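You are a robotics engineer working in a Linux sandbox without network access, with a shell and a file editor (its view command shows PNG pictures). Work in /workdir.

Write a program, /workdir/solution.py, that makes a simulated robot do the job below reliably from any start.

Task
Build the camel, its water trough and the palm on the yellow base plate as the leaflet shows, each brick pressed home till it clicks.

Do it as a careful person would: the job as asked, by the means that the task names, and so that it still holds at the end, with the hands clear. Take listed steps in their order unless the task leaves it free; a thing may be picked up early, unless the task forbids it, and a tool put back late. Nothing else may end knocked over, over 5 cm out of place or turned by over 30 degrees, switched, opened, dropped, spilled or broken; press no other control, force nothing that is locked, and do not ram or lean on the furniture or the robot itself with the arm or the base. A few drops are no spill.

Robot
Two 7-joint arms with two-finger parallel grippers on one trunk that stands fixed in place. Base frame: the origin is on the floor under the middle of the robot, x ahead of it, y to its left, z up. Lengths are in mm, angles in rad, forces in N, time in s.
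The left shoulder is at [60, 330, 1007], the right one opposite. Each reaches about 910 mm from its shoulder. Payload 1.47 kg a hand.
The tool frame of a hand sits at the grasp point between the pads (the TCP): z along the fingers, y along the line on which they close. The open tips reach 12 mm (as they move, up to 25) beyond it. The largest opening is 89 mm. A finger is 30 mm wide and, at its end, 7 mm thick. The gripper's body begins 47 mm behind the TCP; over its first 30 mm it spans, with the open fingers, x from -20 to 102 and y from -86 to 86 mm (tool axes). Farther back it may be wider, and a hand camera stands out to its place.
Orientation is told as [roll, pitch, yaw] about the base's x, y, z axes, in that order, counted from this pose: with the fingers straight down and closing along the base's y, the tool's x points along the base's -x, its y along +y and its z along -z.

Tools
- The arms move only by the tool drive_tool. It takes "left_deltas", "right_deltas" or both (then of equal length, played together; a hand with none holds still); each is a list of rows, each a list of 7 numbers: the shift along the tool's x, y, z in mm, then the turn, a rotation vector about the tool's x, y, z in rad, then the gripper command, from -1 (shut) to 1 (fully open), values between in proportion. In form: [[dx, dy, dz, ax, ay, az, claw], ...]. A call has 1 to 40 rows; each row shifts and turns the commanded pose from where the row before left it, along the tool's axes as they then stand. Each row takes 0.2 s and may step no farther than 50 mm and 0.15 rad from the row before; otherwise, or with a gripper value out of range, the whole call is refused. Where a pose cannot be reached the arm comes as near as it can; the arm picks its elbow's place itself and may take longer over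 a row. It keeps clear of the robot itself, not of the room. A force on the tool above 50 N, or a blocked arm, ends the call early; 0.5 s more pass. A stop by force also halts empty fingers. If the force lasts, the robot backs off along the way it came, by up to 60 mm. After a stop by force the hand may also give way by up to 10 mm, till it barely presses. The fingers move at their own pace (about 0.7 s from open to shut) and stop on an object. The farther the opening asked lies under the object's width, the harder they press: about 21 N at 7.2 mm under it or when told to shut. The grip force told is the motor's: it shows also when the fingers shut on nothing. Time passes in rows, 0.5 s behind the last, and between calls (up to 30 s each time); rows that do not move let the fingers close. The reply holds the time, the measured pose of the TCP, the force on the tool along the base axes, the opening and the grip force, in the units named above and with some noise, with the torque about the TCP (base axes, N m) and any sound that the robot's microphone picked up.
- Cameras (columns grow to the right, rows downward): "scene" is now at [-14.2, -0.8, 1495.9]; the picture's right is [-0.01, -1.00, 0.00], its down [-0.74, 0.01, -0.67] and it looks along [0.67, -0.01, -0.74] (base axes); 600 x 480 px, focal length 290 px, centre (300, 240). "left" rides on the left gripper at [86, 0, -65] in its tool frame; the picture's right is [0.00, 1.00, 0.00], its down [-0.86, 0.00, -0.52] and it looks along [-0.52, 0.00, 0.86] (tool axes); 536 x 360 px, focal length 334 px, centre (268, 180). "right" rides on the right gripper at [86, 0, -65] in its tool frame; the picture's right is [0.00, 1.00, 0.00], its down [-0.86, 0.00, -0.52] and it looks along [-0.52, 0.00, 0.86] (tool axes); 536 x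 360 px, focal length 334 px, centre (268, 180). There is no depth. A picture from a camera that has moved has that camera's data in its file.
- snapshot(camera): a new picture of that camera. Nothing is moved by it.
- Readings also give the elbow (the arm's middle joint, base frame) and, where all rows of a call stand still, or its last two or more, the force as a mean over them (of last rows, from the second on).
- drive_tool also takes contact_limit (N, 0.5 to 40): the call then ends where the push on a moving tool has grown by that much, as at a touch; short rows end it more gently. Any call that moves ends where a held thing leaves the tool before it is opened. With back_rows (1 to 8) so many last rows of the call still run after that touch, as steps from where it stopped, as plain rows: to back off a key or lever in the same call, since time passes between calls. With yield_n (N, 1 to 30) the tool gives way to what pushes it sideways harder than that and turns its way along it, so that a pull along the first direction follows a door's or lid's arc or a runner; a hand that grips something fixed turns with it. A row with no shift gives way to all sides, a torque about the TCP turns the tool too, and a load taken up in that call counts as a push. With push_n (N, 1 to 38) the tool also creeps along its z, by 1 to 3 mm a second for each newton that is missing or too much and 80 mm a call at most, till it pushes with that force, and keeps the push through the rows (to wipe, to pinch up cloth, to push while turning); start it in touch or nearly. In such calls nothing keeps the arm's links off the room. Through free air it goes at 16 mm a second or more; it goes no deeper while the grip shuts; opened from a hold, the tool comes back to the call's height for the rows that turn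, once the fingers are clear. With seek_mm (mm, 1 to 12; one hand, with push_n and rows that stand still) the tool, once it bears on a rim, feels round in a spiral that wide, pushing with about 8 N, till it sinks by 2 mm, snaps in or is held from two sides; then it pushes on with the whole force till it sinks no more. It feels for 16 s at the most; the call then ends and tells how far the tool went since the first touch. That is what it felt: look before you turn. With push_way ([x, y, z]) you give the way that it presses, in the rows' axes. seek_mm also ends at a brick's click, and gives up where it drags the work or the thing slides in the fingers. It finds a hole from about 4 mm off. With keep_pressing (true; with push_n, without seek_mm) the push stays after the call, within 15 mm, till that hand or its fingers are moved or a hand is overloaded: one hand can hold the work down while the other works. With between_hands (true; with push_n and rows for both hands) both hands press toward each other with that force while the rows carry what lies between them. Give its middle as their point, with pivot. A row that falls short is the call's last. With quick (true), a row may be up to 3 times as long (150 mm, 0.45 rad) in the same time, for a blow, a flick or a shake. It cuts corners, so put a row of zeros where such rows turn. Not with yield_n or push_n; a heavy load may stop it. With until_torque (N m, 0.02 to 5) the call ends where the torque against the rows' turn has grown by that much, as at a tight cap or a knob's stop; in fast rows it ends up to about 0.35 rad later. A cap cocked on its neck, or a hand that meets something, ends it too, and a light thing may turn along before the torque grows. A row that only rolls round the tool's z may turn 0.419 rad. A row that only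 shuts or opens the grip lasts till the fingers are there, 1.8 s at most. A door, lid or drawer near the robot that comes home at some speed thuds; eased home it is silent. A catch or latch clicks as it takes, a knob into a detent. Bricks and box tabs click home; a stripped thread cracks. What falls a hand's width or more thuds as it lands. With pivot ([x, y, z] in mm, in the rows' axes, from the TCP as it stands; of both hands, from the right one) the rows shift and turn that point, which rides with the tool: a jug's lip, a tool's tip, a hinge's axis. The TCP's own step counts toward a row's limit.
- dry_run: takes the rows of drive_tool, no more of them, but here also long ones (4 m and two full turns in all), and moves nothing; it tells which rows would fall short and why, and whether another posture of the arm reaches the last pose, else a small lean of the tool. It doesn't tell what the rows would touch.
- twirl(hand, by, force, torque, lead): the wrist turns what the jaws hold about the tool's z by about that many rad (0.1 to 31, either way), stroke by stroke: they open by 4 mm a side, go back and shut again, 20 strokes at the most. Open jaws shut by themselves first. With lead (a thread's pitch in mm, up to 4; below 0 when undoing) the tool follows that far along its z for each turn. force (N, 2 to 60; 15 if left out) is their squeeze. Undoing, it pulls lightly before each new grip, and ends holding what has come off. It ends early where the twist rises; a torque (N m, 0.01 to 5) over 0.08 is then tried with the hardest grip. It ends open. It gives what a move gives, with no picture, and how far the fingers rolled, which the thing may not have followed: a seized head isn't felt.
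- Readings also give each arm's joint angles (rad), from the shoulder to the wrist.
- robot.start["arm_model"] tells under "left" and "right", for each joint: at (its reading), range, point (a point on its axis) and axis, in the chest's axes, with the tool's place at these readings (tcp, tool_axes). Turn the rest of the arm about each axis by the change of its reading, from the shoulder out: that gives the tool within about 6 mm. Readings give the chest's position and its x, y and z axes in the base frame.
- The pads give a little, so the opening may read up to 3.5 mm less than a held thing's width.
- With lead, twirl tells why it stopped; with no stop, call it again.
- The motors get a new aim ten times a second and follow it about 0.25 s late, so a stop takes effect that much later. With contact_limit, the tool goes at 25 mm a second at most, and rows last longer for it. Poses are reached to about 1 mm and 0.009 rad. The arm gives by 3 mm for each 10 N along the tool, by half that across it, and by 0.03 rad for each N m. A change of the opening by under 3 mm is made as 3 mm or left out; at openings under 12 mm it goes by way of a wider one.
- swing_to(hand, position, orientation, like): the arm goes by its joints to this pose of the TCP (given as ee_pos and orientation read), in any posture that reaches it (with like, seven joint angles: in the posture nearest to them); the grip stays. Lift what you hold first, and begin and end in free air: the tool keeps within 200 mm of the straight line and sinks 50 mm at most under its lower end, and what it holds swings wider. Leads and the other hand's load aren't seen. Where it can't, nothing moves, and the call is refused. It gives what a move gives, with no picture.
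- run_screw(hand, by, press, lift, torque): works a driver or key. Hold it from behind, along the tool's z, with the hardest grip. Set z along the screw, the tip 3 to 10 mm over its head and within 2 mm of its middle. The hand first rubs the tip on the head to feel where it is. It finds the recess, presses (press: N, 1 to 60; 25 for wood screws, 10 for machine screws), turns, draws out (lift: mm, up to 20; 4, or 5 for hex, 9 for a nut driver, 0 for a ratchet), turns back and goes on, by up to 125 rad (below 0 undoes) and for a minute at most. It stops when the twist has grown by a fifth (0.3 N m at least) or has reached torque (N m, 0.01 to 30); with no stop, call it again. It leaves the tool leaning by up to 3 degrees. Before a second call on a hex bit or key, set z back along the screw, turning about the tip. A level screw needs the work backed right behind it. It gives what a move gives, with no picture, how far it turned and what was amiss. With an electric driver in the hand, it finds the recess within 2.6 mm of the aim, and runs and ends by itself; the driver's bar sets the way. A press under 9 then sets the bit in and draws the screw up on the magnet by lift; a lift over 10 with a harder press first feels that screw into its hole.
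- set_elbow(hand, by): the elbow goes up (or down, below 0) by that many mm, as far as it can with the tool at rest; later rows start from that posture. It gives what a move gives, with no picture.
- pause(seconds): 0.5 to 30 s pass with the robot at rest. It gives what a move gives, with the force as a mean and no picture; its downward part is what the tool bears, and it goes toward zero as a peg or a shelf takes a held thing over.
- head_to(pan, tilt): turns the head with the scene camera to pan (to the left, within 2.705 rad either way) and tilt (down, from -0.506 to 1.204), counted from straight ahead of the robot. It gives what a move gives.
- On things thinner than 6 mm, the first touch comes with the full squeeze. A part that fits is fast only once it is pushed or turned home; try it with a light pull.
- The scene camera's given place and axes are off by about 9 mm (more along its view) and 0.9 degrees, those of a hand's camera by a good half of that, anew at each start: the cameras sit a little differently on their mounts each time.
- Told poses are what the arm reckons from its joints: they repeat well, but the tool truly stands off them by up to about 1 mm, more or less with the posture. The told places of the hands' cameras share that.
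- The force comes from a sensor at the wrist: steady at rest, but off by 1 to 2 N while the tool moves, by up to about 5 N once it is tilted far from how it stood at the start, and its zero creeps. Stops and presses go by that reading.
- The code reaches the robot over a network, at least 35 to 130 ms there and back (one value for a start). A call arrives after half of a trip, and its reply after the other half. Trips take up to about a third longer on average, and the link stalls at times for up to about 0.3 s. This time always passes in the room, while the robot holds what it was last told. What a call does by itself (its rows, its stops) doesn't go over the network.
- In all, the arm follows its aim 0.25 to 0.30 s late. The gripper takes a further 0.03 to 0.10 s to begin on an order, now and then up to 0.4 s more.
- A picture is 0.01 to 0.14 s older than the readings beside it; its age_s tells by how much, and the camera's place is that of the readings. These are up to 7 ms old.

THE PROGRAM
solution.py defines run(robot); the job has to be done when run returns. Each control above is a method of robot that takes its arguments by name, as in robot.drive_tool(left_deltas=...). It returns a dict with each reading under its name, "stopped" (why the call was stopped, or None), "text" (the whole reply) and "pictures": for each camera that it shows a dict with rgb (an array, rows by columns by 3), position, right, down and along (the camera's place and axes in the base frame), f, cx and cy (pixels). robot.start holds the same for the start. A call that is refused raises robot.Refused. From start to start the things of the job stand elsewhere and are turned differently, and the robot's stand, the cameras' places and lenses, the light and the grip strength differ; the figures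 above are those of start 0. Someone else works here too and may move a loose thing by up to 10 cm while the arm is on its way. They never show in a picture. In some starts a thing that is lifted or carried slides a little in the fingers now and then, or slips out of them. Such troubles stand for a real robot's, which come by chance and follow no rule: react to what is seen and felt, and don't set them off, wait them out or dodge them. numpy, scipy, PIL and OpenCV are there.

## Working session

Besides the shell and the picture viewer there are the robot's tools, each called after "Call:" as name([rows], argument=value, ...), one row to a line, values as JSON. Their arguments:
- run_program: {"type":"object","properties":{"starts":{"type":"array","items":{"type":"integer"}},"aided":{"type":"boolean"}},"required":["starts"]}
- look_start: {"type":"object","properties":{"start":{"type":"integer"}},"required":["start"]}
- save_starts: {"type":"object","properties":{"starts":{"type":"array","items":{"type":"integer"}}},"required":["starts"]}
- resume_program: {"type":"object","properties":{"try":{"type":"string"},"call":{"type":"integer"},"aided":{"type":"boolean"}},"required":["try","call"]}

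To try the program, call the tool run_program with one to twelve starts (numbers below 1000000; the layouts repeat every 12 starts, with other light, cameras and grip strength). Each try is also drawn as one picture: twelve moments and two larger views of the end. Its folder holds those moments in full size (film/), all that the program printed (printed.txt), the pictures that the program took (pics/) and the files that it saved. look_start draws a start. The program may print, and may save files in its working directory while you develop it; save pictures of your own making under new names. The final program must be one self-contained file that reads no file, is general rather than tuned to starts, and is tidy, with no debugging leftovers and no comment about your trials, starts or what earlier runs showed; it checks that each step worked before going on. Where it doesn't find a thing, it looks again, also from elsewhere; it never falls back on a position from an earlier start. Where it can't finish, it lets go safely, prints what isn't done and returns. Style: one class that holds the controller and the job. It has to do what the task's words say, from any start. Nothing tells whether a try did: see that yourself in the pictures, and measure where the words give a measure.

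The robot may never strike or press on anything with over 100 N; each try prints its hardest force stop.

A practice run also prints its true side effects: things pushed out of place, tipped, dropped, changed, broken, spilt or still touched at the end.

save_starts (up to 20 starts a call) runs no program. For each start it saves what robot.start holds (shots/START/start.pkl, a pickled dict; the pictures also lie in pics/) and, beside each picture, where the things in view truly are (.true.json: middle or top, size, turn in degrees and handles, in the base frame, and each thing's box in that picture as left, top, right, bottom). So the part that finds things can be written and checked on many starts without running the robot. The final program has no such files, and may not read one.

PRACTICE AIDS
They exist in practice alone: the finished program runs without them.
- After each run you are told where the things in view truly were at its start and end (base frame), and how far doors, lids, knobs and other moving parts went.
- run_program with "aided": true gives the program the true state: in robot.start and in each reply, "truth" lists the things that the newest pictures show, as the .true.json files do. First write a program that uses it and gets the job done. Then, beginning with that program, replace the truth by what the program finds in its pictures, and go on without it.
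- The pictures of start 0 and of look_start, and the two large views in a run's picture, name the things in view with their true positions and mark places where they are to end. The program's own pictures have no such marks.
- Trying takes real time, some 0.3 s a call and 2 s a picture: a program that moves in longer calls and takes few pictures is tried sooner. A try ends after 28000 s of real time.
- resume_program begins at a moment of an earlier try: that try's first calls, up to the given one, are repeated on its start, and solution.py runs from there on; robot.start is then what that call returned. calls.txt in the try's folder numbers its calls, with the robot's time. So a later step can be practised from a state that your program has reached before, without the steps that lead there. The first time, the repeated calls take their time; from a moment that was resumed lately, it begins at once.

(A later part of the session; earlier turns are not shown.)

```bash
cd /workdir && wc -l a_vis.py b_core.py c_job.py dev.py && cat mk.sh && cat a_vis.py
```

```text
  461 a_vis.py
  754 b_core.py
  484 c_job.py
  113 dev.py
 1812 total
#!/bin/bash
# mk.sh final | mk.sh dev ["PROBE=True; STOP=3"] [RUNDIR CALL]
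cd /workdir
if [ "$1" = final ]; then cat a_vis.py b_core.py c_job.py > solution.py; else
cat a_vis.py b_core.py c_job.py dev.py > solution.py; echo "$2" >> solution.py
if [ -n "$3" ]; then python -c "
import pickle,base64
st=pickle.load(open('$3/dev.pkl','rb'))[1][$4]
print('RESUME=%r'%base64.b64encode(pickle.dumps(st)))" >> solution.py; fi; fi
python -c "import solution" && wc -l solution.py
"""Builds the brick camel, its water trough and the palm on the yellow base plate.

Everything is found by fitting edge models of the parts to camera pictures. Lengths are in mm,
poses are 4x4 matrices in the base frame unless said otherwise.
"""
from collections import Counter
from contextlib import suppress
from copy import copy
from functools import cache
from itertools import product
from types import SimpleNamespace

import cv2
import numpy as np
from numpy.linalg import inv, norm
from scipy.optimize import least_squares
from scipy.spatial import ConvexHull
from scipy.spatial.transform import Rotation

PITCH, HEIGHT, PLATE_HEIGHT, LIP = 16.0, 19.2, 6.4, 4.8
STUD_HEIGHT, STUD_RADIUS, HOLE_RADIUS, PLAY = 4.2, 4.7, 2.9, 0.2
WALL, TUBE_RADII = 3.0, (4.6, 6.6)
EDGE, HOLE, RIM, FOOT = range(4)
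SAME, UP = np.eye(4), np.array([0.0, 0.0, 1.0])


# ---------------------------------------------------------------- geometry

def frame(position=(0, 0, 0), turn=(0, 0, 0)):
    """A pose from a position and a rotation vector."""
    pose = np.eye(4)
    pose[:3, :3] = Rotation.from_rotvec(np.array(turn, float)).as_matrix()
    pose[:3, 3] = position
    return pose


def flat(x, y, z, yaw=0.0):
    c, s = np.cos(yaw), np.sin(yaw)
    return np.array([[c, -s, 0, x], [s, c, 0, y], [0, 0, 1, z], [0, 0, 0, 1.0]])


def raised(pose, height):
    return flat(0, 0, height) @ pose


def apply(pose, points):
    return np.asarray(points) @ pose[:3, :3].T + pose[:3, 3]


def turn_of(pose):
    return Rotation.from_matrix(pose[:3, :3]).as_rotvec()


def yaw_of(pose):
    return np.arctan2(pose[1, 0], pose[0, 0])


def wrapped(angle):
    return (angle + np.pi) % (2 * np.pi) - np.pi


def apart(one, other):
    """The level distance between two poses."""
    return norm(one[:2, 3] - other[:2, 3])


def prism(outline, half_width, studs=(), tubes=(), marks=()):
    """The model of an x-z outline drawn out along y, with studs, tubes underneath and marks (start, end, face)."""
    outline, studs = np.array(outline, float), np.reshape(studs, (-1, 3))
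    sides = np.roll(outline, -1, 0) - outline
    normals = np.c_[sides[:, 1], np.zeros(len(sides)), -sides[:, 0]] / norm(sides, axis=1, keepdims=True)
    rings = [np.insert(outline, 1, y, axis=1) for y in (-half_width, half_width)]
    flanks = np.array([[0, -1.0, 0], [0, 1.0, 0]])
    lines = [(np.array(start), np.array(end), normals[face], normals[face]) for start, end, face in marks]
    for i in range(len(outline)):
        lines.append((rings[0][i], rings[1][i], normals[i - 1], normals[i]))
        lines += [(ring[i], ring[(i + 1) % len(ring)], normals[i], flank) for ring, flank in zip(rings, flanks)]
    rows = []
    for start, end, one, other in lines:
        length = norm(end - start)
        along = (end - start) / length
        rows += [np.r_[start + along * s, along, one, other, EDGE]
                 for s in np.linspace(1.2, length - 1.2, max(2, int(length / 2)))]
    for angle in np.arange(12) * np.pi / 6:
        out = np.array([np.cos(angle), np.sin(angle), 0])
        along = np.cross(UP, out)
        for stud in studs:
            rows += [np.r_[stud + out * HOLE_RADIUS + UP * STUD_HEIGHT, along, UP, UP, HOLE],
                     np.r_[stud + out * STUD_RADIUS + UP * (STUD_HEIGHT - 0.3), along, UP, UP, RIM],
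                     np.r_[stud + out * STUD_RADIUS, along, out, out, FOOT]]
        rows += [np.r_[tube + out * radius, along, -UP, -UP, EDGE] for tube, radius in product(tubes, TUBE_RADII)]
    rows = np.array(rows)
    planes = np.vstack([np.c_[normals, (normals * rings[0]).sum(1)], np.c_[flanks, [half_width] * 2]])
    outer = np.vstack(rings + [rows[rows[:, 12] == RIM, :3] + 0.3 * UP])
    outer = outer[ConvexHull(outer).vertices]
    bounds = np.c_[planes[:, :3], (outer @ planes[:, :3].T).max(0)]
    return SimpleNamespace(corners=np.vstack(rings), outer=outer, planes=planes, bounds=bounds, studs=studs,
                           half=np.array([outline[:, 0].max(), half_width]), points=rows[:, :3],
                           tangents=rows[:, 3:6], one=rows[:, 6:9], other=rows[:, 9:12], kinds=rows[:, 12])


def brick_model(along, across, height=HEIGHT, sloped=False):
    """A brick with its origin in the middle of its underside; a slope falls towards +x."""
    a, b = along * PITCH / 2 - PLAY, across * PITCH / 2 - PLAY
    outline = [(-a, 0), (a, 0), (a, height), (-a, height)]
    if sloped:
        outline[2:3] = [(a, LIP), (PITCH - a - PLAY, height)]
    studs = [((i + 0.5 - along / 2) * PITCH, (j + 0.5 - across / 2) * PITCH, height)
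             for i in range(1 if sloped else along) for j in range(across)]
    tubes = [((i - along / 2) * PITCH, 0, 0) for i in range(1, along)]
    hollow = [(x * (a - WALL), y * (b - WALL), 0) for x, y in ((1, 1), (-1, 1), (-1, -1), (1, -1))]
    return prism(outline, b, studs, tubes, [(hollow[i - 1], hollow[i], 0) for i in range(4)])


def leaflet_model():
    """The leaflet's tent with the panel lines on its front; the origin is mid-front on the table."""
    up = np.array([np.sin(np.pi / 6), 0, np.cos(np.pi / 6)])
    lines = [(202, s, -202, s) for s in (11, 98, 184, 271)] + [(y, 11, y, 271) for y in (202, 101, -202)]
    lines += [(0, 98, 0, 271), (-101, 98, -101, 271), (-50, 11, -50, 98)]
    marks = [(up * s + (0, y, 0), up * t + (0, v, 0), 2) for y, s, v, t in lines]
    return prism([(0, 0), (606 * up[0], 0), 303 * up[::2]], 210, marks=marks)


MODELS = {"plate": brick_model(14, 4, PLATE_HEIGHT), "2x2": brick_model(2, 2), "2x4": brick_model(4, 2),
          "2x8": brick_model(8, 2), "2x2 sloped": brick_model(2, 2, sloped=True),
          "2x3 sloped": brick_model(3, 2, sloped=True), "leaflet": leaflet_model()}


def behind_hull(points, eye, planes):
    """Which points a convex body (rows: outward normal, distance) hides from the eye."""
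    start = points @ planes[:, :3].T - planes[:, 3] + 0.05
    rate = (eye - points) @ planes[:, :3].T
    with np.errstate(divide="ignore", invalid="ignore"):
        crossing = -start / rate
    enter = np.where(rate < 0, crossing, 0).max(1)
    leave = np.where(rate >= 0, crossing, 1).min(1)
    return leave > np.maximum(enter, 0)


def behind_part(points, eye, shape, margin):
    """Which points (in the part's frame) its body or studs hide from the eye."""
    model = MODELS[shape]
    hidden = behind_hull(points, eye, model.planes + [0, 0, 0, margin])
    if not len(model.studs):
        return hidden
    ray = eye - points
    levels = model.studs[0, 2] + np.array([0, STUD_HEIGHT - 0.5])
    with np.errstate(divide="ignore", invalid="ignore"):
        span = np.sort(np.clip((levels - points[:, 2:]) / ray[:, 2:], 0, 1))
    offset = model.studs[None, :, :2] - points[:, None, :2]
    nearest = (offset * ray[:, None, :2]).sum(2) / ((ray[:, :2] ** 2).sum(1, keepdims=True) + 1e-9)
    nearest = np.clip(nearest, span[:, :1], span[:, 1:])
    gap = norm(offset - nearest[..., None] * ray[:, None, :2], axis=2).min(1)
    return hidden | ((gap < STUD_RADIUS - 0.1 + margin) & (span[:, 1] > span[:, 0]))


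# ---------------------------------------------------------------- pictures

def make_view(picture, mount=SAME):
    """A picture with its camera pose, its field of edge directions and a mask of usable pixels."""
    axes = np.stack([picture["right"], picture["down"], picture["along"]], 1)
    camera = frame(picture["position"], Rotation.from_matrix(axes).as_rotvec()) @ mount
    rgb = picture["rgb"].astype(np.float32)
    smooth = cv2.GaussianBlur(np.sqrt(rgb + 8) * 16, (0, 0), 0.7)
    gx, gy = (cv2.Sobel(smooth, -1, i, 1 - i, scale=1 / 8) for i in (1, 0))
    xx, yy, xy = (cv2.GaussianBlur(t.mean(2), (0, 0), 0.6) for t in (gx * gx, gy * gy, gx * gy))
    unclipped = (xx + yy)[rgb.min(2) <= max(249, np.percentile(rgb.min(2), 10))]
    floor = np.clip(3 * np.sqrt(np.percentile(unclipped, 40)), 1.5, 4.5)
    free = np.zeros(rgb.shape[:2], np.uint8)
    free[3:-3, 3:-3] = 1
    return SimpleNamespace(rgb=rgb, light=cv2.GaussianBlur((rgb / 255) ** 2, (0, 0), 0.7), floor=floor,
                           field=np.dstack([xx - yy, 2 * xy]) / (xx + yy + floor ** 2)[..., None], free=free,
                           camera=camera, f=picture["f"], centre=np.array([picture["cx"], picture["cy"]]) - 0.5)


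def project(view, points, camera=None):
    local = apply(inv(view.camera if camera is None else camera), points)
    return local[..., :2] / np.maximum(local[..., 2:], 1e-3) * view.f + view.centre


def ground(view, pixels, height):
    """Where the rays through the pixels meet a level plane."""
    rays = np.insert((np.asarray(pixels) - view.centre) / view.f, 2, 1, axis=-1) @ view.camera[:3, :3].T
    return view.camera[:3, 3] + rays * (height - view.camera[2, 3]) / np.minimum(rays[..., 2:], -1e-3)


def ground_map(view, height):
    return ground(view, np.indices(view.free.shape)[::-1].transpose(1, 2, 0), height)


def sample(image, pixels):
    pixels = np.asarray(pixels, np.float32)
    if not pixels.size:
        return np.zeros(pixels.shape[:-1] + image.shape[2:])
    grid = pixels.reshape(-1, pixels.shape[-2], 2)
    values = cv2.remap(image, grid, None, cv2.INTER_LINEAR, borderMode=cv2.BORDER_REPLICATE)
    return values.reshape(pixels.shape[:-1] + image.shape[2:])


def disc(radius):
    size = 2 * int(round(radius)) + 1
    return cv2.getStructuringElement(cv2.MORPH_ELLIPSE, (size, size))


def shadow(view, points):
    """The pixels that the hull of the points covers."""
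    local = apply(inv(view.camera), points)
    front, back = local[local[:, 2] > 5], local[local[:, 2] <= 5]
    mask = np.zeros(view.free.shape, np.uint8)
    if len(front):
        cuts = [p + (q - p) * (p[2] - 5) / (p[2] - q[2]) for p, q in product(front, back)]
        pixels = project(view, np.vstack([front, *cuts]), SAME)
        cv2.fillConvexPoly(mask, cv2.convexHull(np.round(pixels).astype(np.int32)), 1)
    return mask > 0


def silhouette(view, shape, place):
    return shadow(view, apply(place, MODELS[shape].outer))


def visible_edges(view, parts, pose, screens=(), kinds=(EDGE, HOLE, RIM, FOOT)):
    """The edge samples of an assembly (a list of shape, place) that the view can show, in its frame."""
    eye = inv(pose) @ view.camera
    found = []
    for shape, place in parts:
        model = MODELS[shape]
        ray = apply(inv(place), eye[:3, 3]) - model.points
        ray /= norm(ray, axis=1, keepdims=True)
        facing = np.maximum((ray * model.one).sum(1), (ray * model.other).sum(1))
        keep = (facing > np.where(model.kinds == FOOT, 0.2, 0.05)) & np.isin(model.kinds, kinds)
        found.append(np.c_[apply(place, model.points), model.tangents @ place[:3, :3].T, model.kinds][keep])
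    found = np.vstack(found)
    found = found[sample(view.free, project(view, found[:, :3], eye)) > 0]
    blockers = [(*part, 0.0) for part in parts] + [(shape, inv(pose) @ place, 1.0) for shape, place in screens]
    for shape, place, margin in blockers:
        back = inv(place)
        found = found[~behind_part(apply(back, found[:, :3]), apply(back, eye[:3, 3]), shape, margin)]
    return SimpleNamespace(points=found[:, :3], tangents=found[:, 3:6], kinds=found[:, 6])


def edge_pixels(view, edges, eye):
    """The pixels of edge samples and their normals (outward for stud rings)."""
    pixels = project(view, edges.points, eye)
    along = project(view, edges.points + 0.1 * edges.tangents, eye) - pixels
    along /= norm(along, axis=1, keepdims=True) + 1e-9
    return pixels, np.c_[-along[:, 1], along[:, 0]]


def doubled(normals):
    """Directions at twice their angle, as the field of edges holds them: opposite ones are then alike."""
    return np.c_[normals[:, 0] ** 2 - normals[:, 1] ** 2, 2 * normals[:, 0] * normals[:, 1]]


def nearest_edges(view, pixels, normals, kinds, reach):
    """For each sample the offset of the best picture edge along its normal, and its weight."""
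    steps = np.arange(-2 * reach - 1.5, 2 * reach + 1.6, 0.5)
    profile = sample(view.light, pixels[:, None] + steps[None, :, None] * normals[:, None])
    change = (profile[:, 2:] - profile[:, :-2]) * 64 / (profile.mean((1, 2), keepdims=True) + 0.004) ** 0.75
    strength = np.where(kinds[:, None] == HOLE, np.maximum(change.mean(2), 0), np.sqrt((change ** 2).mean(2)))
    before, here, after = strength[:, :-2], strength[:, 1:-1], strength[:, 2:]
    steps = steps[2:-2]
    merit = np.sqrt(here) * np.exp(-0.5 * (steps / reach) ** 2) * ((here > before) & (here >= after))
    pick = np.arange(len(pixels)), merit.argmax(1)
    bend = np.minimum(before[pick] - 2 * here[pick] + after[pick], -1e-6)
    offsets = steps[pick[1]] + 0.25 * np.clip((before[pick] - after[pick]) / bend, -1, 1)
    return offsets, here[pick] ** 2 / (here[pick] ** 2 + (2 * view.floor) ** 2) * (merit[pick] > 0)


def refine(view, parts, pose, spread, screens=(), reaches=(3, 3, 2, 2, 1.5, 1.2, 1.2)):
    """The assembly's pose after an edge fit; spread is its freedom along and about its own axes."""
    edges = visible_edges(view, parts, pose, screens, (EDGE, HOLE))
    if len(edges.points) < 10:
        return pose
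    freedoms = np.diag(np.array(spread, float))[np.array(spread) > 0]
    values, unit = np.zeros(len(freedoms)), np.eye(len(freedoms))

    def moved(by):
        return pose @ frame(*np.split(by @ freedoms, 2))

    for reach in reaches:
        pixels, normals = edge_pixels(view, edges, inv(moved(values)) @ view.camera)
        offsets, weights = nearest_edges(view, pixels, normals, edges.kinds, reach)
        nudged = [project(view, apply(moved(values + 1e-3 * way), edges.points)) for way in unit]
        slopes = np.stack([((other - pixels) * normals).sum(1) * 1e3 for other in nudged], 1)
        step = np.zeros(len(values))
        for _ in range(5):
            trust = weights / (1 + ((offsets - slopes @ step) / (0.4 * reach)) ** 2)
            step = np.linalg.solve(slopes.T @ (slopes * trust[:, None]) + unit, slopes.T @ (trust * offsets) - values)
        values = values + step
    return moved(values)


def agreement(view, parts, pose, screens=(), kinds=(EDGE, HOLE, RIM, FOOT)):
    """How well the picture agrees with each visible edge sample: 1 is a clear edge of the same direction."""
    pixels, normals = edge_pixels(view, visible_edges(view, parts, pose, screens, kinds), inv(pose) @ view.camera)
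    return (sample(view.field, pixels) * doubled(normals)).sum(-1)


def quality(view, parts, pose, screens=()):
    """The mean agreement: about 0.7 where the assembly is, under 0.3 where it isn't."""
    values = agreement(view, parts, pose, screens)
    return values.mean() if len(values) >= 20 else 0.0


def lacks_studs(view, shape, place, screens):
    """Whether the picture is near enough to show that what fits as a brick has no studs on top: it has toppled."""
    holes = agreement(view, [(shape, SAME)], place, screens, (HOLE,))
    return norm(view.camera[:3, 3] - place[:3, 3]) < 325 and len(holes) > 8 and holes.mean() < 0.45


def search(view, parts, starts, radius, screens=(), coarse=1.5):
    """The best pose near one of the start poses, shifted in its own x-y plane on a grid of coarse pixels."""
    step = max(coarse * norm(view.camera[:3, 3] - starts[0][:3, 3]) / view.f, radius / 60)
    field = cv2.GaussianBlur(view.field, (0, 0), 0.6 * coarse)
    line = np.arange(-int(radius / step), int(radius / step) + 1) * step
    shifts = np.c_[np.repeat(line, len(line)), np.tile(line, len(line)), np.zeros(len(line) ** 2)]
    best, top = starts[0], -1.0
    for start in starts:
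        edges = visible_edges(view, parts, start, screens)
        if len(edges.points) < 20:
            continue
        some = np.random.default_rng(0).permutation(len(edges.points))[:max(160, 40 * int(len(edges.points) ** 0.3))]
        edges = SimpleNamespace(points=edges.points[some], tangents=edges.tangents[some])
        eye = inv(start) @ view.camera
        lens = np.array([[view.f, 0, view.centre[0]], [0, view.f, view.centre[1]], [0, 0, 1]])
        points, moves = np.float32(lens @ apply(inv(eye), edges.points).T), np.float32(lens @ (shifts @ eye[:3, :3]).T)
        u, v, depth = moves[:, :, None] + points[:, None]
        seen = cv2.remap(field, u / depth, v / depth, cv2.INTER_LINEAR).reshape(len(shifts), -1)
        scores = seen @ np.float32(doubled(edge_pixels(view, edges, eye)[1])).ravel() / len(some)
        if scores.max() > top:
            best, top = start @ frame(shifts[scores.argmax()]), scores.max()
    return best


def turned(pose, degrees):
    return [pose @ flat(0, 0, 0, np.radians(angle)) for angle in degrees]


def symmetries(shape):
    """The turns that leave a part as it is."""
    return turned(SAME, (0,) if "sloped" in shape else (0, 90, 180, 270) if shape == "2x2" else (0, 180))


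def locate(view, parts, starts, radius, screens=(), coarse=1.5):
    """Search and refine the pose of an assembly that rests on the table; gives the pose and its quality."""
    pose = search(view, parts, starts, radius, screens, coarse)
    pose = refine(view, parts, pose, (3, 3, 0, 0, 0, 0.08), screens)
    return pose, quality(view, parts, pose, screens)


def stud_steps(pose):
    return [pose @ flat(x * PITCH, y * PITCH, 0) for x, y in ((0, 0), (1, 0), (-1, 0), (0, 1), (0, -1))]


def count_studs(view, parts, pose, screens=()):
    """Studs repeat, so a fit may be whole studs off: shift it until most edges agree."""
    for _ in range(4):
        poses = stud_steps(pose)
        best = np.argmax([(agreement(view, parts, other, screens) - 0.3).sum() for other in poses])
        pose = poses[best]
        if best == 0:
            break
    return pose


def lying_pose(views, shape, middle, table, screens):
    """The pose of a brick that lies in any way about there, and its quality; the first view leads the search."""
    def agreements(pose):
        return np.concatenate([agreement(view, [(shape, SAME)], pose, screens) for view in views])

    def merit(pose):
        return (agreements(pose) - 0.3).sum()

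    def polished(pose, lying):
        for view in views * 2:
            pose = refine(view, [(shape, lying)], pose, (1, 1, 1, 0.05, 0.05, 0.05), screens, (3, 2, 1.5))
        return pose @ lying

    ray, half, fits = middle - views[0].camera[:3, 3], MODELS[shape].half[0], []
    for tilt in np.radians((0, 180, 90, 126, 54, 162, 18, 108, 72, 144, 36)):
        spins = max(4 * round(5 * np.sin(tilt)), 1) if tilt != np.pi / 2 else 8
        for spin in np.radians(np.arange(0, 360 / len(symmetries(shape)), 360 / spins)):
            lying = frame(turn=(0, tilt, 0)) @ flat(0, 0, -HEIGHT / 2, spin)
            resting = table - apply(lying, MODELS[shape].outer)[:, 2].min()
            start = flat(*middle[:2], resting if middle[2] < resting + 20 + half / 3 else middle[2])
            pose = search(views[0], [(shape, lying)], turned(start, np.arange(0, 360, min(10, 320 / half))),
                          half / 3 + 7, screens, 3)
            poses = [frame(ray / norm(ray) * depth) @ pose for depth in np.arange(-15, 11, 2.5)]
            fits.append(polished(max(poses, key=lambda pose: merit(pose @ lying)), lying))
        best = max(fits, key=merit)
        flips = [frame((0, 0, HEIGHT * (axis[2] == 0) * axis.any()), np.pi * axis) for axis in np.eye(4)[:, :3]]
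        for others in (flips, [flat(studs * PITCH, 0, 0) for studs in range(-2, 3)]):
            best = max((polished(best @ other, SAME) for other in others), key=merit)
        if merit(best) > 100 and agreements(best).mean() > 0.66:
            break
    return best, agreements(best).mean() if merit(best) > 10 else 0.0


def balanced(view, mask):
    """The picture's light as a share of that of the bare table, which fills most of the mask."""
    light = view.light[mask]
    return view.light / np.median(light[light.min(1) >= np.median(light.min(1))], 0)


def coloured(light):
    return (light.min(-1) < 0.58 * light.max(-1)) | (light.max(-1) < 0.1)


def hue(light):
    """For warm colours: 0 is red, 0.2 orange or brown, 0.5 yellow. Shade and glare don't change it."""
    return (light[..., 1] - light[..., 2]) / np.maximum(light[..., 0] - light[..., 2], 1e-3)


def yellow(light):
    return (light[..., 2] < 0.4 * light[..., 1]) & (light[..., 0] > light[..., 1]) & (hue(light) > 0.38)


def purity_of(light):
    """How far each pixel is from grey; glare lowers it."""
    return np.ptp(light, axis=-1) / (light.max(-1) + 0.02)


def colours_of(light):
    """The name of each pixel's colour."""
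    purity, shade, strongest = purity_of(light), hue(light), light.argmax(-1)
    tests = {"white": purity < np.where((shade > 0.42) & (shade < 1), 0.38, 0.22),
             "green": strongest == 1, "blue": strongest == 2, "yellow": shade > 0.42,
             "red": (shade < 0.08) & (purity > 0.5), "orange": purity + 1.5 * np.ptp(light, axis=-1) > 1.16}
    return np.select(list(tests.values()), list(tests), "brown")


def patches(view, mask, height, least):
    """The mask's connected patches of over so many square mm on a level plane, largest first.

    Each has its pixels, its area and a pose in its middle with x along its length.
    """
    count, labels = cv2.connectedComponents(mask.astype(np.uint8))
    found = []
    for label in range(1, count):
        pixels = np.argwhere(labels == label)[:, ::-1]
        if len(pixels) > 20:
            spots = ground(view, pixels, height)
            areas = norm(np.cross(ground(view, pixels + (1, 0), height) - spots,
                                  ground(view, pixels + (0, 1), height) - spots), axis=1)
            middle, size, angle = cv2.minAreaRect(spots[:, :2].astype(np.float32))
            pose = flat(*middle, height, np.radians(angle + 90 * (size[1] > size[0])))
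            found.append(SimpleNamespace(mask=labels == label, area=areas.sum(), pose=pose, length=max(size)))
    return sorted((patch for patch in found if patch.area > least), key=lambda patch: -patch.area)


def grown(mask, radius):
    return cv2.dilate(mask.astype(np.uint8), disc(radius)) > 0


def shrunk(mask, radius):
    return ~grown(~mask, radius)


def inwardness(mask):
    """How many pixels deep each pixel lies in the mask."""
    return cv2.distanceTransform(mask.astype(np.uint8), cv2.DIST_L2, 5)
```

```bash
cd /workdir && cat b_core.py | head -520
```

```text
def table_front(view, near):
    """The pose of the middle of the table's front edge (x away from the robot) and half its length."""
    x, y = np.meshgrid(np.arange(-450, 150, 4.0) + near[0, 3], np.arange(-900, 900, 4.0) + near[1, 3], indexing="ij")
    top = SimpleNamespace(light=sample(view.light, project(view, np.dstack([x, y, np.full(x.shape, near[2, 3])]))))
    middle = np.hypot(x - near[0, 3], y - near[1, 3]) < 120
    light = balanced(top, middle)
    bare = grown(shrunk((light.min(2) > 0.6 * light.max(2)) & (light.max(2) > 0.3), 2), 2)
    labels = cv2.connectedComponents(bare.astype(np.uint8))[1]
    table = labels == np.bincount(labels[bare & middle]).argmax()
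    x, y = x[table.argmax(0), 0][table.any(0)], y[0, table.any(0)]
    inner = abs(y - near[1, 3]) < 300
    line = least_squares(lambda p: x[inner] - np.polyval(p, y[inner]), (0, np.median(x[inner])), loss="cauchy").x
    left, right = np.percentile(y[abs(x - np.polyval(line, y)) < 25], (100, 0))
    middle = (left + right) / 2
    return flat(np.polyval(line, middle), middle, near[2, 3], -np.arctan(line[0])), (left - right) / 2


# ---------------------------------------------------------------- the hand and the job

HANDS = ("right", "left")
DOWN = frame(turn=(np.pi, 0, 0))  # fingers down, camera towards +x
WIDE, NARROW = 88.7, 9.0  # openings
TABLE_GUESS = 740.0  # only where the search begins: the height is measured by touch
PLATE, LEAFLET = [("plate", SAME)], [("leaflet", SAME)]
SPARE = 8.0  # how much wider than a brick the fingers open
BACK = flat(0, 0, -45)  # from a grip to the pose that looks at it
FACES = [frame(turn=(x * np.pi / 2, y * np.pi / 2, 0)) for x, y in ((0, 0), (2, 0), (1, 0), (-1, 0), (0, 1), (0, -1))]

# The leaflet's steps: colour, shape, middle along the plate (+ is the palm's end), level,
# quarter turns, and the place along the plate over which the brick is held and pressed.
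STEPS = [SimpleNamespace(colour=colour, shape=shape, held_at=held_at,
                         place=flat(along, 0, PLATE_HEIGHT + level * HEIGHT, quarters * np.pi / 2))
         for colour, shape, along, level, quarters, held_at in (
             ("brown", "2x2", -80, 0, 0, -80), ("brown", "2x2", -16, 0, 0, -16), ("blue", "2x2", 48, 0, 0, 48),
             ("orange", "2x2", -80, 1, 0, -80), ("orange", "2x2", -16, 1, 0, -16),
             ("orange", "2x8", -32, 2, 0, -48),
             ("orange", "2x2 sloped", -80, 3, 2, -78), ("red", "2x2", -48, 3, 0, -47),
             ("orange", "2x2 sloped", -16, 3, 0, -15),
             ("white", "2x2", -48, 4, 0, -48), ("orange", "2x2", 16, 3, 0, 17),
             ("orange", "2x2", 16, 4, 0, 16), ("orange", "2x3 sloped", 24, 5, 0, 16),
             ("brown", "2x2", 96, 0, 0, 96), ("brown", "2x2", 96, 1, 0, 96),
             ("brown", "2x2", 96, 2, 0, 96), ("brown", "2x2", 96, 3, 0, 96),
             ("green", "2x4", 96, 4, 1, 96), ("green", "2x4", 96, 5, 0, 96), ("green", "2x2", 96, 6, 0, 96))]
FINISHED = PLATE + [(step.shape, step.place) for step in STEPS]


def share_seen(view, shape, place):
    """The share of a part that is in the picture and not behind the fingers or what stands fixed."""
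    points = apply(place, MODELS[shape].points)
    seen = (sample(view.free, project(view, points)) > 0) & (norm(points - view.camera[:3, 3], axis=1) < 520)
    for other, pose in view.fixed:
        seen &= ~behind_hull(apply(inv(pose), points), apply(inv(pose), view.camera[:3, 3]), MODELS[other].bounds)
    return seen.mean()


def covered(view, parts):
    """The pixels of the parts, with a margin."""
    mask = np.zeros(view.free.shape, bool)
    for part in parts:
        mask |= silhouette(view, *part)
    return grown(mask, 2 * view.scale)


def note_colour(view, brick):
    """Glare pales a brick, so its colour is taken from the picture that shows it purest."""
    light = view.shares[shrunk(silhouette(view, brick.shape, brick.place), 2) & view.seen]
    purity = purity_of(light)
    if len(light) > 30 and purity.mean() > brick.purity:
        brick.colour = str(colours_of(np.median(light[purity >= np.percentile(purity, 60)], 0)))
        brick.purity = purity.mean()


def doubt(brick):
    """Lets the next good picture decide anew about a brick's colour, shape and place."""
    brick.purity, brick.distance = -1.0, np.inf


def tool(position, heading, lean=(0, 0)):
    """A hand's pose from the way its camera stands out and its lean (a level rotation vector)."""
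    return frame(position, (*lean, 0)) @ flat(0, 0, 0, heading) @ DOWN


def tip(opening):
    """How far the fingertips reach beyond the grasp point."""
    return np.interp(opening, (0, 16, 32, 48, 64, 82.8, WIDE), (24.5, 25.1, 24.9, 23.3, 20.2, 14.7, 12.4))


def finger_points(opening, side):
    end = tip(opening)
    return np.array([(x, side * (opening / 2 + y), z)
                     for z, thick in ((end, 7.5), (end - 10, 9.5), (end - 20, 12), (end - 30, 19), (-47, 42))
                     for y in (0, thick) for x in np.linspace(-15, 15, 7)])


def hand_points(opening):
    """Points on the outside of the fingers, gripper, camera and wrist, in the tool's frame."""
    wide = max(opening / 2 + 42, 60)
    body = product((-20, 20), np.linspace(-wide, wide, 9), (-47, -77))
    camera = product(np.linspace(40, 102, 4), (-22, 0, 22), (-47, -90))
    wrist = [(r * np.cos(angle), 58 * np.sin(angle), z) for angle in np.arange(12) * np.pi / 6
             for r, z in ((40, -80), (42, -115), (45, -150), (55, -190), (58, -230), (58, -270))]
    return np.vstack([finger_points(opening, 1), finger_points(opening, -1), *body, *camera, *wrist])


def width_in(hold, shape):
    """The width between the pads of a part that has this pose in the tool's frame."""
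    return np.ptp(apply(hold, MODELS[shape].outer)[:, 1])


def gap(points, shape, place):
    """The least distance from the points to a part; the leaflet gets a margin."""
    bounds = MODELS[shape].bounds
    distance = (apply(inv(place), points) @ bounds[:, :3].T - bounds[:, 3]).max(1).min()
    return distance - (8 if shape == "leaflet" else 0)


def body_points(shape, place):
    model = MODELS[shape]
    return apply(place, np.vstack([model.outer, model.points[model.kinds == EDGE][::3]]))


@cache
def pressing_poses(number):
    """The tool's poses on the plate that can press home the brick of a step."""
    step, poses = STEPS[number], []
    for heading in (0, 180) if "sloped" in step.shape else (0, 180, 90, -90):
        for height in (29, 33):
            pose = flat(step.held_at, 0, step.place[2, 3] + height, np.radians(heading)) @ DOWN
            width = width_in(inv(pose) @ step.place, step.shape)
            points = apply(pose, hand_points(min(width + SPARE, WIDE)))
            if width < 70 and min(gap(points, *part) for part in FINISHED[:number + 1]) > 2.5:
                poses.append(pose)
                break
    return poses


def on_studs(step, pose, shift=0):
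    """From a pressing pose the one in which the fingers, held together, rest on the brick's studs."""
    return flat(step.held_at + shift, 0, step.place[2, 3] + HEIGHT + STUD_HEIGHT + tip(NARROW), yaw_of(pose)) @ DOWN


@cache
def moving_grips(shape, face):
    """Ways to take a brick that lies on one of FACES just to move it.

    Each is the tool's pose on the brick, and the pose that the closing pads make of that.
    """
    grips = []
    for quarter, roll, pitch, high in product(range(4), (0, 8, -8), (0, 10, -10, 20, -20, 30, -30), (0, 8.5)):
        base = FACES[face] @ flat(0, 0, 0, quarter * np.pi / 2)
        points = apply(inv(base), MODELS[shape].outer)
        length, width, height = np.ptp(points, axis=0)
        base = base @ flat(*(points.min(0) + (length / 2, width / 2, 0)))
        by_lip, by_studs = abs(base[0, 1]) > 0.5 and "sloped" in shape, abs(base[2, 1]) > 0.5
        if width > 70 or by_lip and (roll or high) or by_studs and "sloped" in shape:
            continue
        floor = 1.2 if by_lip and face == 0 else max(height - 19.4 - 1.5 * bool(pitch or roll), 2.5) + high
        for shift in (0, -40, 40) if length > 120 else (0,):
            poses = []
            for lean in (roll, 0):
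                pose = frame(turn=(0, -np.radians(pitch), 0)) @ frame(turn=(np.radians(lean), 0, 0)) @ DOWN
                fingers = np.vstack([finger_points(width + abs(lean), side) for side in (1, -1)])
                x, y, _ = apply(pose, (-8 * np.sign(pitch), 0, tip(width) - 6))
                poses.append(base @ flat(shift - x, -y, floor - apply(pose, fingers)[:, 2].min()) @ pose)
            grips.append((abs(pitch) + 5 * (abs(roll) + high) + 25 * (by_lip or by_studs) + abs(shift) / 3, *poses))
    return [grip[1:] for grip in sorted(grips, key=lambda grip: grip[0])]


def setting_down(hold, shape):
    """The pose on level ground in which to let go of a held brick: as upright as the hand allows, leaning to +x."""
    studs = hold[:3, 2]
    way = studs[:2] + (0.2 * (studs[2] > 0.7), 1e-9)
    hand, body = hand_points(width_in(hold, shape) + SPARE), apply(hold, MODELS[shape].outer)
    for lean in np.minimum(np.radians(range(55, -1, -5)), np.arccos(np.clip(-studs[2], -1, 1))):
        up = np.r_[way / norm(way) * np.sin(lean), -np.cos(lean)]
        if (hand @ up + np.where(hand[:, 2] > 0, 3, -4)).min() > (body @ up).min():
            break
    across = np.cross(up, studs + 1e-3 * hold[:3, 0])
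    level = frame(hold[:3, 3] + up * ((body - hold[:3, 3]) @ up).min())
    level[:3, :3] = np.c_[np.cross(across, up) / norm(across), across / norm(across), up]
    return inv(level) @ hold


def tips_upwards(lying, shape):
    """Whether a brick that is let go leaning to +x falls towards upright."""
    points = apply(lying, MODELS[shape].outer)
    return points[points[:, 2] < 0.2, 0].min() > apply(lying, MODELS[shape].corners)[:, 0].mean() + 3


def name(brick):
    return f"{brick.colour} {brick.shape} brick"


class CamelBuilder:
    """Finds the plate and the bricks, brings the plate within reach of both hands and builds on it."""

    def __init__(self, robot):
        self.robot, self.reading = robot, robot.start
        self.aim = {hand: self.pose(hand) for hand in HANDS}  # the commanded poses
        self.opening = dict.fromkeys(HANDS, WIDE)
        self.mount = dict.fromkeys(HANDS, SAME)  # true camera poses in the told ones
        axes = np.array(robot.start["chest axes"])
        self.shoulder = {hand: robot.start["chest position"] + robot.start["arm_model"][hand]["point"][0] @ axes
                         for hand in HANDS}
        self.active = None  # the hand that is out over the table
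        self.held = None  # what it holds: a part, with its pose in the tool's frame as "hold"
        self.table, self.front, self.half_width = TABLE_GUESS, None, None
        self.plate = self.site = self.leaflet = None
        self.built = list(PLATE)  # shapes and their places on the plate
        self.joints = 0  # clicks heard, less pops
        self.loose = []  # bricks not built in: colour, shape, place, and whether they have fallen
        self.hunted = set()  # kinds of brick that a search has failed to find
        self.headings = [90, -90, 0, 45, -45]  # taken in turn, so that a new search sees from elsewhere

    # ------------------------------------------------------------ readings and rows

    def pose(self, hand):
        pose = frame(self.reading[hand + "_ee_pos"],
                     Rotation.from_euler("xyz", self.reading[hand + "_orientation"]).as_rotvec())
        return pose @ frame(turn=(0, np.pi, 0))

    def force(self, hand):
        return np.array(self.reading[hand + "_force"], float)

    def grips(self, hand, width):
        return abs(self.reading[hand + "_width"] + 1 - width) < 4

    def call(self, control, **arguments):
        """Uses a control of the robot, and counts the joints that click home or pop loose."""
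        self.reading = {**self.reading, "heard": "", **getattr(self.robot, control)(**arguments)}
        self.joints += self.reading["heard"].count("click") - self.reading["heard"].count("pop")
        return self.reading

    def check_hold(self):
        if self.held is not None and not self.grips(self.active, width_in(self.held.hold, self.held.shape)):
            raise InterruptedError(f"the {name(self.held)} has slipped out of the {self.active} hand")

    def drive(self, hand, poses, opening=None, **options):
        """Plays one commanded pose a row; gives the reason if the call was stopped."""
        if opening is not None:
            self.opening[hand] = opening
        claw = float(np.clip(2 * self.opening[hand] / WIDE - 1, -1, 1))
        for first in range(0, len(poses), 40):
            chain = [self.aim[hand]] + poses[first:first + 40]
            steps = [inv(here) @ there for here, there in zip(chain, chain[1:])]
            rows = [[*step[:3, 3].tolist(), *turn_of(step).tolist(), claw] for step in steps]
            stopped = self.call("drive_tool", **{hand + "_deltas": rows}, **options)["stopped"]
            self.aim[hand] = self.pose(hand) if stopped else chain[-1]
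            self.check_hold()
            if stopped:
                return stopped
        return None

    def set_opening(self, hand, opening):
        self.drive(hand, [self.aim[hand]] * 2, opening)

    def bearing(self, hand, pose):
        x, y, _ = pose[:3, 3] - self.shoulder[hand]
        return np.arctan2(y, x)

    def split(self, hand, pose, roll=0.0):
        """Position, heading and lean of a pose; of all like headings the one nearest to the wrist's roll."""
        axis = np.cross(-UP, pose[:3, 2])
        lean = axis[:2] * np.arctan2(norm(axis), -pose[2, 2]) / max(norm(axis), 1e-9)
        near = self.bearing(hand, pose) + roll
        return np.r_[pose[:3, 3], near + wrapped(yaw_of(frame(turn=(*-lean, 0)) @ pose) - near), lean]

    def here(self, hand):
        roll = self.reading[hand + "_joint angles"][6]
        return self.split(hand, self.aim[hand], roll if hand == "left" else -roll)

    @staticmethod
    def leg(start, end, step=45.0):
        """Poses on the straight way between two split poses, the end included."""
        way = end - start
        count = int(max(norm(way[:3]) / step, (abs(way[3]) + norm(way[4:])) / 0.14)) + 1
        return [tool(v[:3], v[3], v[4:]) for v in np.linspace(start, end, count + 1)[1:]]

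    def catch_up(self, hand, slack):
        """Where a pose wasn't reached, the robot counts on from where the hand is."""
        miss = inv(self.aim[hand]) @ self.pose(hand)
        if norm(miss[:3, 3]) > slack or norm(turn_of(miss)) > slack / 120:
            self.aim[hand] = self.pose(hand)

    def move(self, hand, goal, opening=None, step=45.0, **options):
        """A straight move that ends unloaded; gives the reason if it was stopped."""
        start = self.here(hand)
        end = self.split(hand, goal, start[3] - self.bearing(hand, goal))
        stopped = self.drive(hand, self.leg(start, end, step), opening, **options)
        self.catch_up(hand, 4)
        return stopped

    def withdraw(self, hand, height, opening=None):
        goal = raised(self.pose(hand), height)
        for _ in range(3):
            if not self.move(hand, goal, opening, step=15):
                break

    # ------------------------------------------------------------ reach and room

    def reaches(self, hand, pose, spare=0):
        """Whether the arm reaches the pose without its wrist rolling to the stop."""
        wrist = pose[:3, 3] - 247 * pose[:3, 2] - self.shoulder[hand]
        along = wrist @ pose[:3, 2]
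        roll = self.split(hand, pose)[3] - self.bearing(hand, pose)
        return np.hypot(along, norm(wrist - along * pose[:3, 2]) - 76) < 644 - spare and abs(roll) < np.pi - 0.45

    def model_parts(self):
        return [(shape, self.plate @ place) for shape, place in self.built]

    def screens(self, but=None):
        return [(brick.shape, brick.place) for brick in self.loose if brick is not but]

    def carried(self):
        return [(self.held.shape, self.pose(self.active) @ self.held.hold)] if self.held else []

    def room(self, points, but=None, model=True):
        """The least distance from the points to the things on the table."""
        parts = self.screens(but) + [("leaflet", self.leaflet)] * (self.leaflet is not None)
        if model and self.plate is not None:
            parts += self.model_parts()
        low = points[points[:, 2] < max(self.table + 60, points[:, 2].min() + 1)]
        return min([gap(low if place[2, 3] < self.table + 8 and shape != "leaflet" else points,
                        shape, place) for shape, place in parts], default=np.inf)

    def on_table(self, points, margin):
        local = apply(inv(self.front), points)
        return (local[..., 0] > margin) & (local[..., 0] < 430) & (abs(local[..., 1]) < self.half_width - margin)

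    def outline(self, hand, opening=None):
        """Points on the hand and on what it holds, in the tool's frame."""
        if self.held is None or hand != self.active:
            return hand_points(self.reading[hand + "_width"] if opening is None else opening)
        hold, shape = self.held.hold, self.held.shape
        return np.vstack([hand_points(width_in(hold, shape)), body_points(shape, hold)])

    def route(self, hand, goal, opening):
        """The lowest way to the goal that keeps clear of everything: up, across and down."""
        start, end = self.here(hand), self.split(hand, goal)
        points = np.vstack([self.outline(hand), self.outline(hand, opening)])
        for back, lift in product((0, 70, 140), range(0, 220, 15)):
            first, last = start.copy(), end.copy()
            first[2], last[2] = np.maximum((start[2], end[2]), min(start[2], end[2]) + lift)
            corners = [start, first, last, end]
            if back:
                corners[2:2] = [first - (back, 0, 0, 0, 0, 0), last - (back, 0, 0, 0, 0, 0)]
            across = [pose for one, other in zip(corners[1:-2], corners[2:-1]) for pose in self.leg(one, other, 14)]
            swept = np.vstack([apply(pose, points) for pose in across])
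            if min(self.room(swept), swept[:, 2].min() - self.table) > 10:
                legs = [self.leg(one, other) for one, other in zip(corners, corners[1:]) if norm(other - one) > 1e-6]
                return [pose for leg in legs for pose in leg + leg[-1:]] or [goal]
        return None

    def approach(self, hand, goal, opening=None):
        """Follows the route to the goal; true once there, None if there is no route."""
        for _ in range(3):
            poses = self.route(hand, goal, opening)
            if poses is None:
                return None
            stopped = self.drive(hand, poses, opening)
            self.catch_up(hand, 4)
            miss = inv(goal) @ self.pose(hand)
            if not stopped and norm(miss[:3, 3]) < 6 and norm(turn_of(miss)) < 0.04:
                return True
        return False

    def travel(self, hand, goal, opening=None):
        """Takes the hand to the goal, with the other one out of the way; true once it is there."""
        if self.active is not None and (self.active != hand or self.reading[hand + "_joint angles"][5] < 0):
            self.park(self.active)
        self.active = hand
        there = self.approach(hand, goal, opening)
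        if there is False and self.park(hand) is not None:
            self.active = hand
            there = self.approach(hand, goal, opening)
        return bool(there)

    def park(self, hand):
        """Takes the hand up and to its side, and sets the arm right if its elbow or wrist has wandered."""
        side = np.sign(self.shoulder[hand][1])
        goal = tool(self.shoulder[hand] + (500, side * 170, -15), -np.pi / 2)
        self.active = hand
        there = self.approach(hand, goal)
        joints = self.reading[hand + "_joint angles"]
        awkward = joints[1] < 0.1 or abs(joints[2]) > 0.6 or joints[5] < 0
        if awkward and there is not None and apart(goal, self.pose(hand)) < 100:
            angles = Rotation.from_matrix((goal @ frame(turn=(0, np.pi, 0)))[:3, :3]).as_euler("xyz")
            with suppress(self.robot.Refused):
                self.call("swing_to", hand=hand, position=goal[:3, 3].tolist(), orientation=angles.tolist(),
                          like=[-0.3, 0.4, 0, 1.4, 0, 1.3, -1.5 * side])
                self.aim[hand] = goal
                self.catch_up(hand, 4)
        if self.held is None:
            self.active = None
        return there

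    # ------------------------------------------------------------ seeing

    def look(self, hand):
        """A picture from the hand, once it has come to rest."""
        self.call("pause", seconds=0.5)
        self.catch_up(hand, 1.5)
        view = make_view(self.call("snapshot", camera=hand)["pictures"][hand], self.mount[hand])
        self.check_hold()
        view.tool, view.marked = self.pose(hand), None
        for side in (1, -1):
            finger = apply(view.tool, finger_points(self.reading[hand + "_width"], side))
            view.free[grown(shadow(view, finger), 2)] = 0
        return view

    def overview(self, hand, spot, distance, headings=(-90, 90, 0, -45, 45, -135, 135, 180)):
        """Looks at a spot on the table from about that far, from the first side that the hand can get to."""
        for heading, pitch in product(np.radians(headings), np.radians((0, 15, -15))):
            pose = flat(*spot[:2], self.table, heading) @ frame(turn=(0, -pitch, 0)) @ DOWN
            aside = 0.4 * distance if self.held and self.held.shape == "2x8" else 0
            pose = pose @ flat(0.42 * distance - 86, aside, 65 - 0.91 * distance)
            opening = None if self.held else WIDE
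            if self.reaches(hand, pose) and self.room(apply(pose, hand_points(WIDE))) > 15:
                if self.travel(hand, pose, opening):
                    return self.look(hand)
        return None

    def scan_scene(self):
        """The scene picture with a first guess of the plate in it."""
        for pan, tilt in ((0, 0.82), (0, 0.65), (0.4, 0.82), (-0.4, 0.82)):
            self.call("head_to", pan=pan, tilt=tilt)
            view = make_view(self.call("snapshot", camera="scene")["pictures"]["scene"])
            spots = ground_map(view, self.table)
            region = (abs(spots[..., 0] - 750) < 250) & (abs(spots[..., 1]) < 500)
            for patch in patches(view, grown(yellow(balanced(view, region)) & region, 1), self.table + 8, 5000):
                if 190 < patch.length < 260:
                    return view, raised(patch.pose, -8)
        raise RuntimeError("the yellow base plate can't be seen")

    def fit_model(self, view, screens=()):
        """Fits the plate with what is built on it near its known pose; true if it is there."""
        screens = self.screens() + self.carried() + list(screens)
        start = flat(*self.plate[:2, 3], self.table, yaw_of(self.plate))
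        pose = search(view, self.built, turned(start, (0, -1.5, 1.5)), 6, screens, coarse=2)
        pose = refine(view, self.built, pose, (3, 3, 1, 0.002, 0.002, 0.03), screens)
        scores = [quality(view, self.built, other, screens) for other in stud_steps(pose)]
        if scores[0] < max(0.45, max(scores) - 0.04):
            return False
        self.plate = pose
        return True

    def fit_hold(self, view):
        """Fits how the held brick sits between the pads, where it may have slid; true if it is seen there."""
        pads = view.tool @ frame((0, 0, 15), (np.pi / 2, 0, 0))
        parts = [(self.held.shape, inv(pads) @ view.tool @ self.held.hold)]
        fits = [refine(view, parts, pads, (1, 0.3, 0.3, 0.005, 0.005, 0.01))]
        fits.append(search(view, parts, turned(pads, range(-30, 31, 3)), 14, coarse=2))
        fits[1] = refine(view, parts, fits[1], (3, 3, 0.3, 0.005, 0.005, 0.05))
        scores = [quality(view, parts, pose) for pose in fits]
        slid = int(scores[1] > scores[0] + 0.015)
        if scores[slid] > 0.4:
            self.held.hold = inv(view.tool) @ fits[slid] @ parts[0][1]
        return scores[slid] > 0.4

    def spot_model(self, view, heights=(0,)):
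        """Finds the plate anywhere in a picture by its colour; true if it is there."""
        spots = ground_map(view, self.table)
        usable = (view.free > 0) & self.on_table(spots, 0) & ~silhouette(view, "leaflet", self.leaflet)
        if not usable.any():
            return False
        fits, screens = [], self.carried()
        for patch in patches(view, grown(yellow(balanced(view, usable)) & usable, 3), self.table + 8, 2000)[:2]:
            for height in heights:
                starts = turned(raised(patch.pose, height - 8), np.add.outer((0, 180), np.arange(-6, 7, 2)).ravel())
                pose = search(view, self.built, starts, 24, screens, coarse=2)
                pose = refine(view, self.built, pose, (3, 3, 3, 0, 0, 0.03), screens)
                pose = count_studs(view, self.built, pose, screens)
                pose = refine(view, self.built, pose, (3, 3, 3, 0, 0, 0.03), screens)
                fits.append((quality(view, self.built, pose, screens), pose))
        score, pose = max(fits, key=lambda fit: fit[0], default=(0, None))
        if score > 0.42:
            if len(self.built) == 1 and np.sin(yaw_of(pose)) > 0:
                pose = pose @ flat(0, 0, 0, np.pi)
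            self.plate = pose
        return score > 0.42

    def find_model(self, hand):
        """Looks for the plate around its last known place."""
        for shift, headings in (((0, 0), (180, 0, -90, 90)), ((0, -110), (-90, 0)), ((0, 110), (90, 0))):
            view = self.overview(hand, self.plate[:2, 3] + shift, 380, headings)
            if view is not None and self.spot_model(view):
                return view
        raise RuntimeError("the base plate is lost")

    def calibrate(self, hand):
        """Finds how the hand's camera really sits, from views of the plate on all sides."""
        for _ in range(3):
            view = self.overview(hand, self.plate[:2, 3], 340, (-90, 90, 0) if hand == "right" else (90, -90, 0))
            if view is not None and self.spot_model(view, (0, -12, 12)):
                views = self.views_round(hand, view)
                if len(views) >= 4 and self.solve_mount(hand, views) < 0.8:
                    return views
            self.mount[hand] = SAME
            self.park(hand)
            self.plate = self.scan_scene()[1]
        raise RuntimeError(f"the {hand} camera can't be calibrated on the plate")

    def views_round(self, hand, first):
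        """The first view and views of the plate from four sides, each with the plate's pose as its camera sees it."""
        views = []
        bearing = self.bearing(hand, self.plate)
        outward = np.array([np.cos(bearing), np.sin(bearing), 0])
        centre = self.plate[:3, 3] - 55 * outward + 95 * UP
        for roll in (None, *np.radians((-135, -45, 45, 135)) * (1 if hand == "right" else -1)):
            if roll is not None:
                poses = (tool(centre, bearing + roll, np.cross(outward, UP)[:2] * lean) for lean in (0, 0.2, 0.35, 0.5))
                if not any(self.reaches(hand, pose, 5) and self.travel(hand, pose) for pose in poses):
                    continue
            view = first if roll is None else self.look(hand)
            pose = search(view, PLATE, turned(self.plate, (-1, 0, 1)), 14, coarse=2)
            for _ in range(2):
                pose = count_studs(view, PLATE, refine(view, PLATE, pose, (4, 4, 4, 0.02, 0.02, 0.02)))
            if quality(view, PLATE, pose) > 0.45:
```

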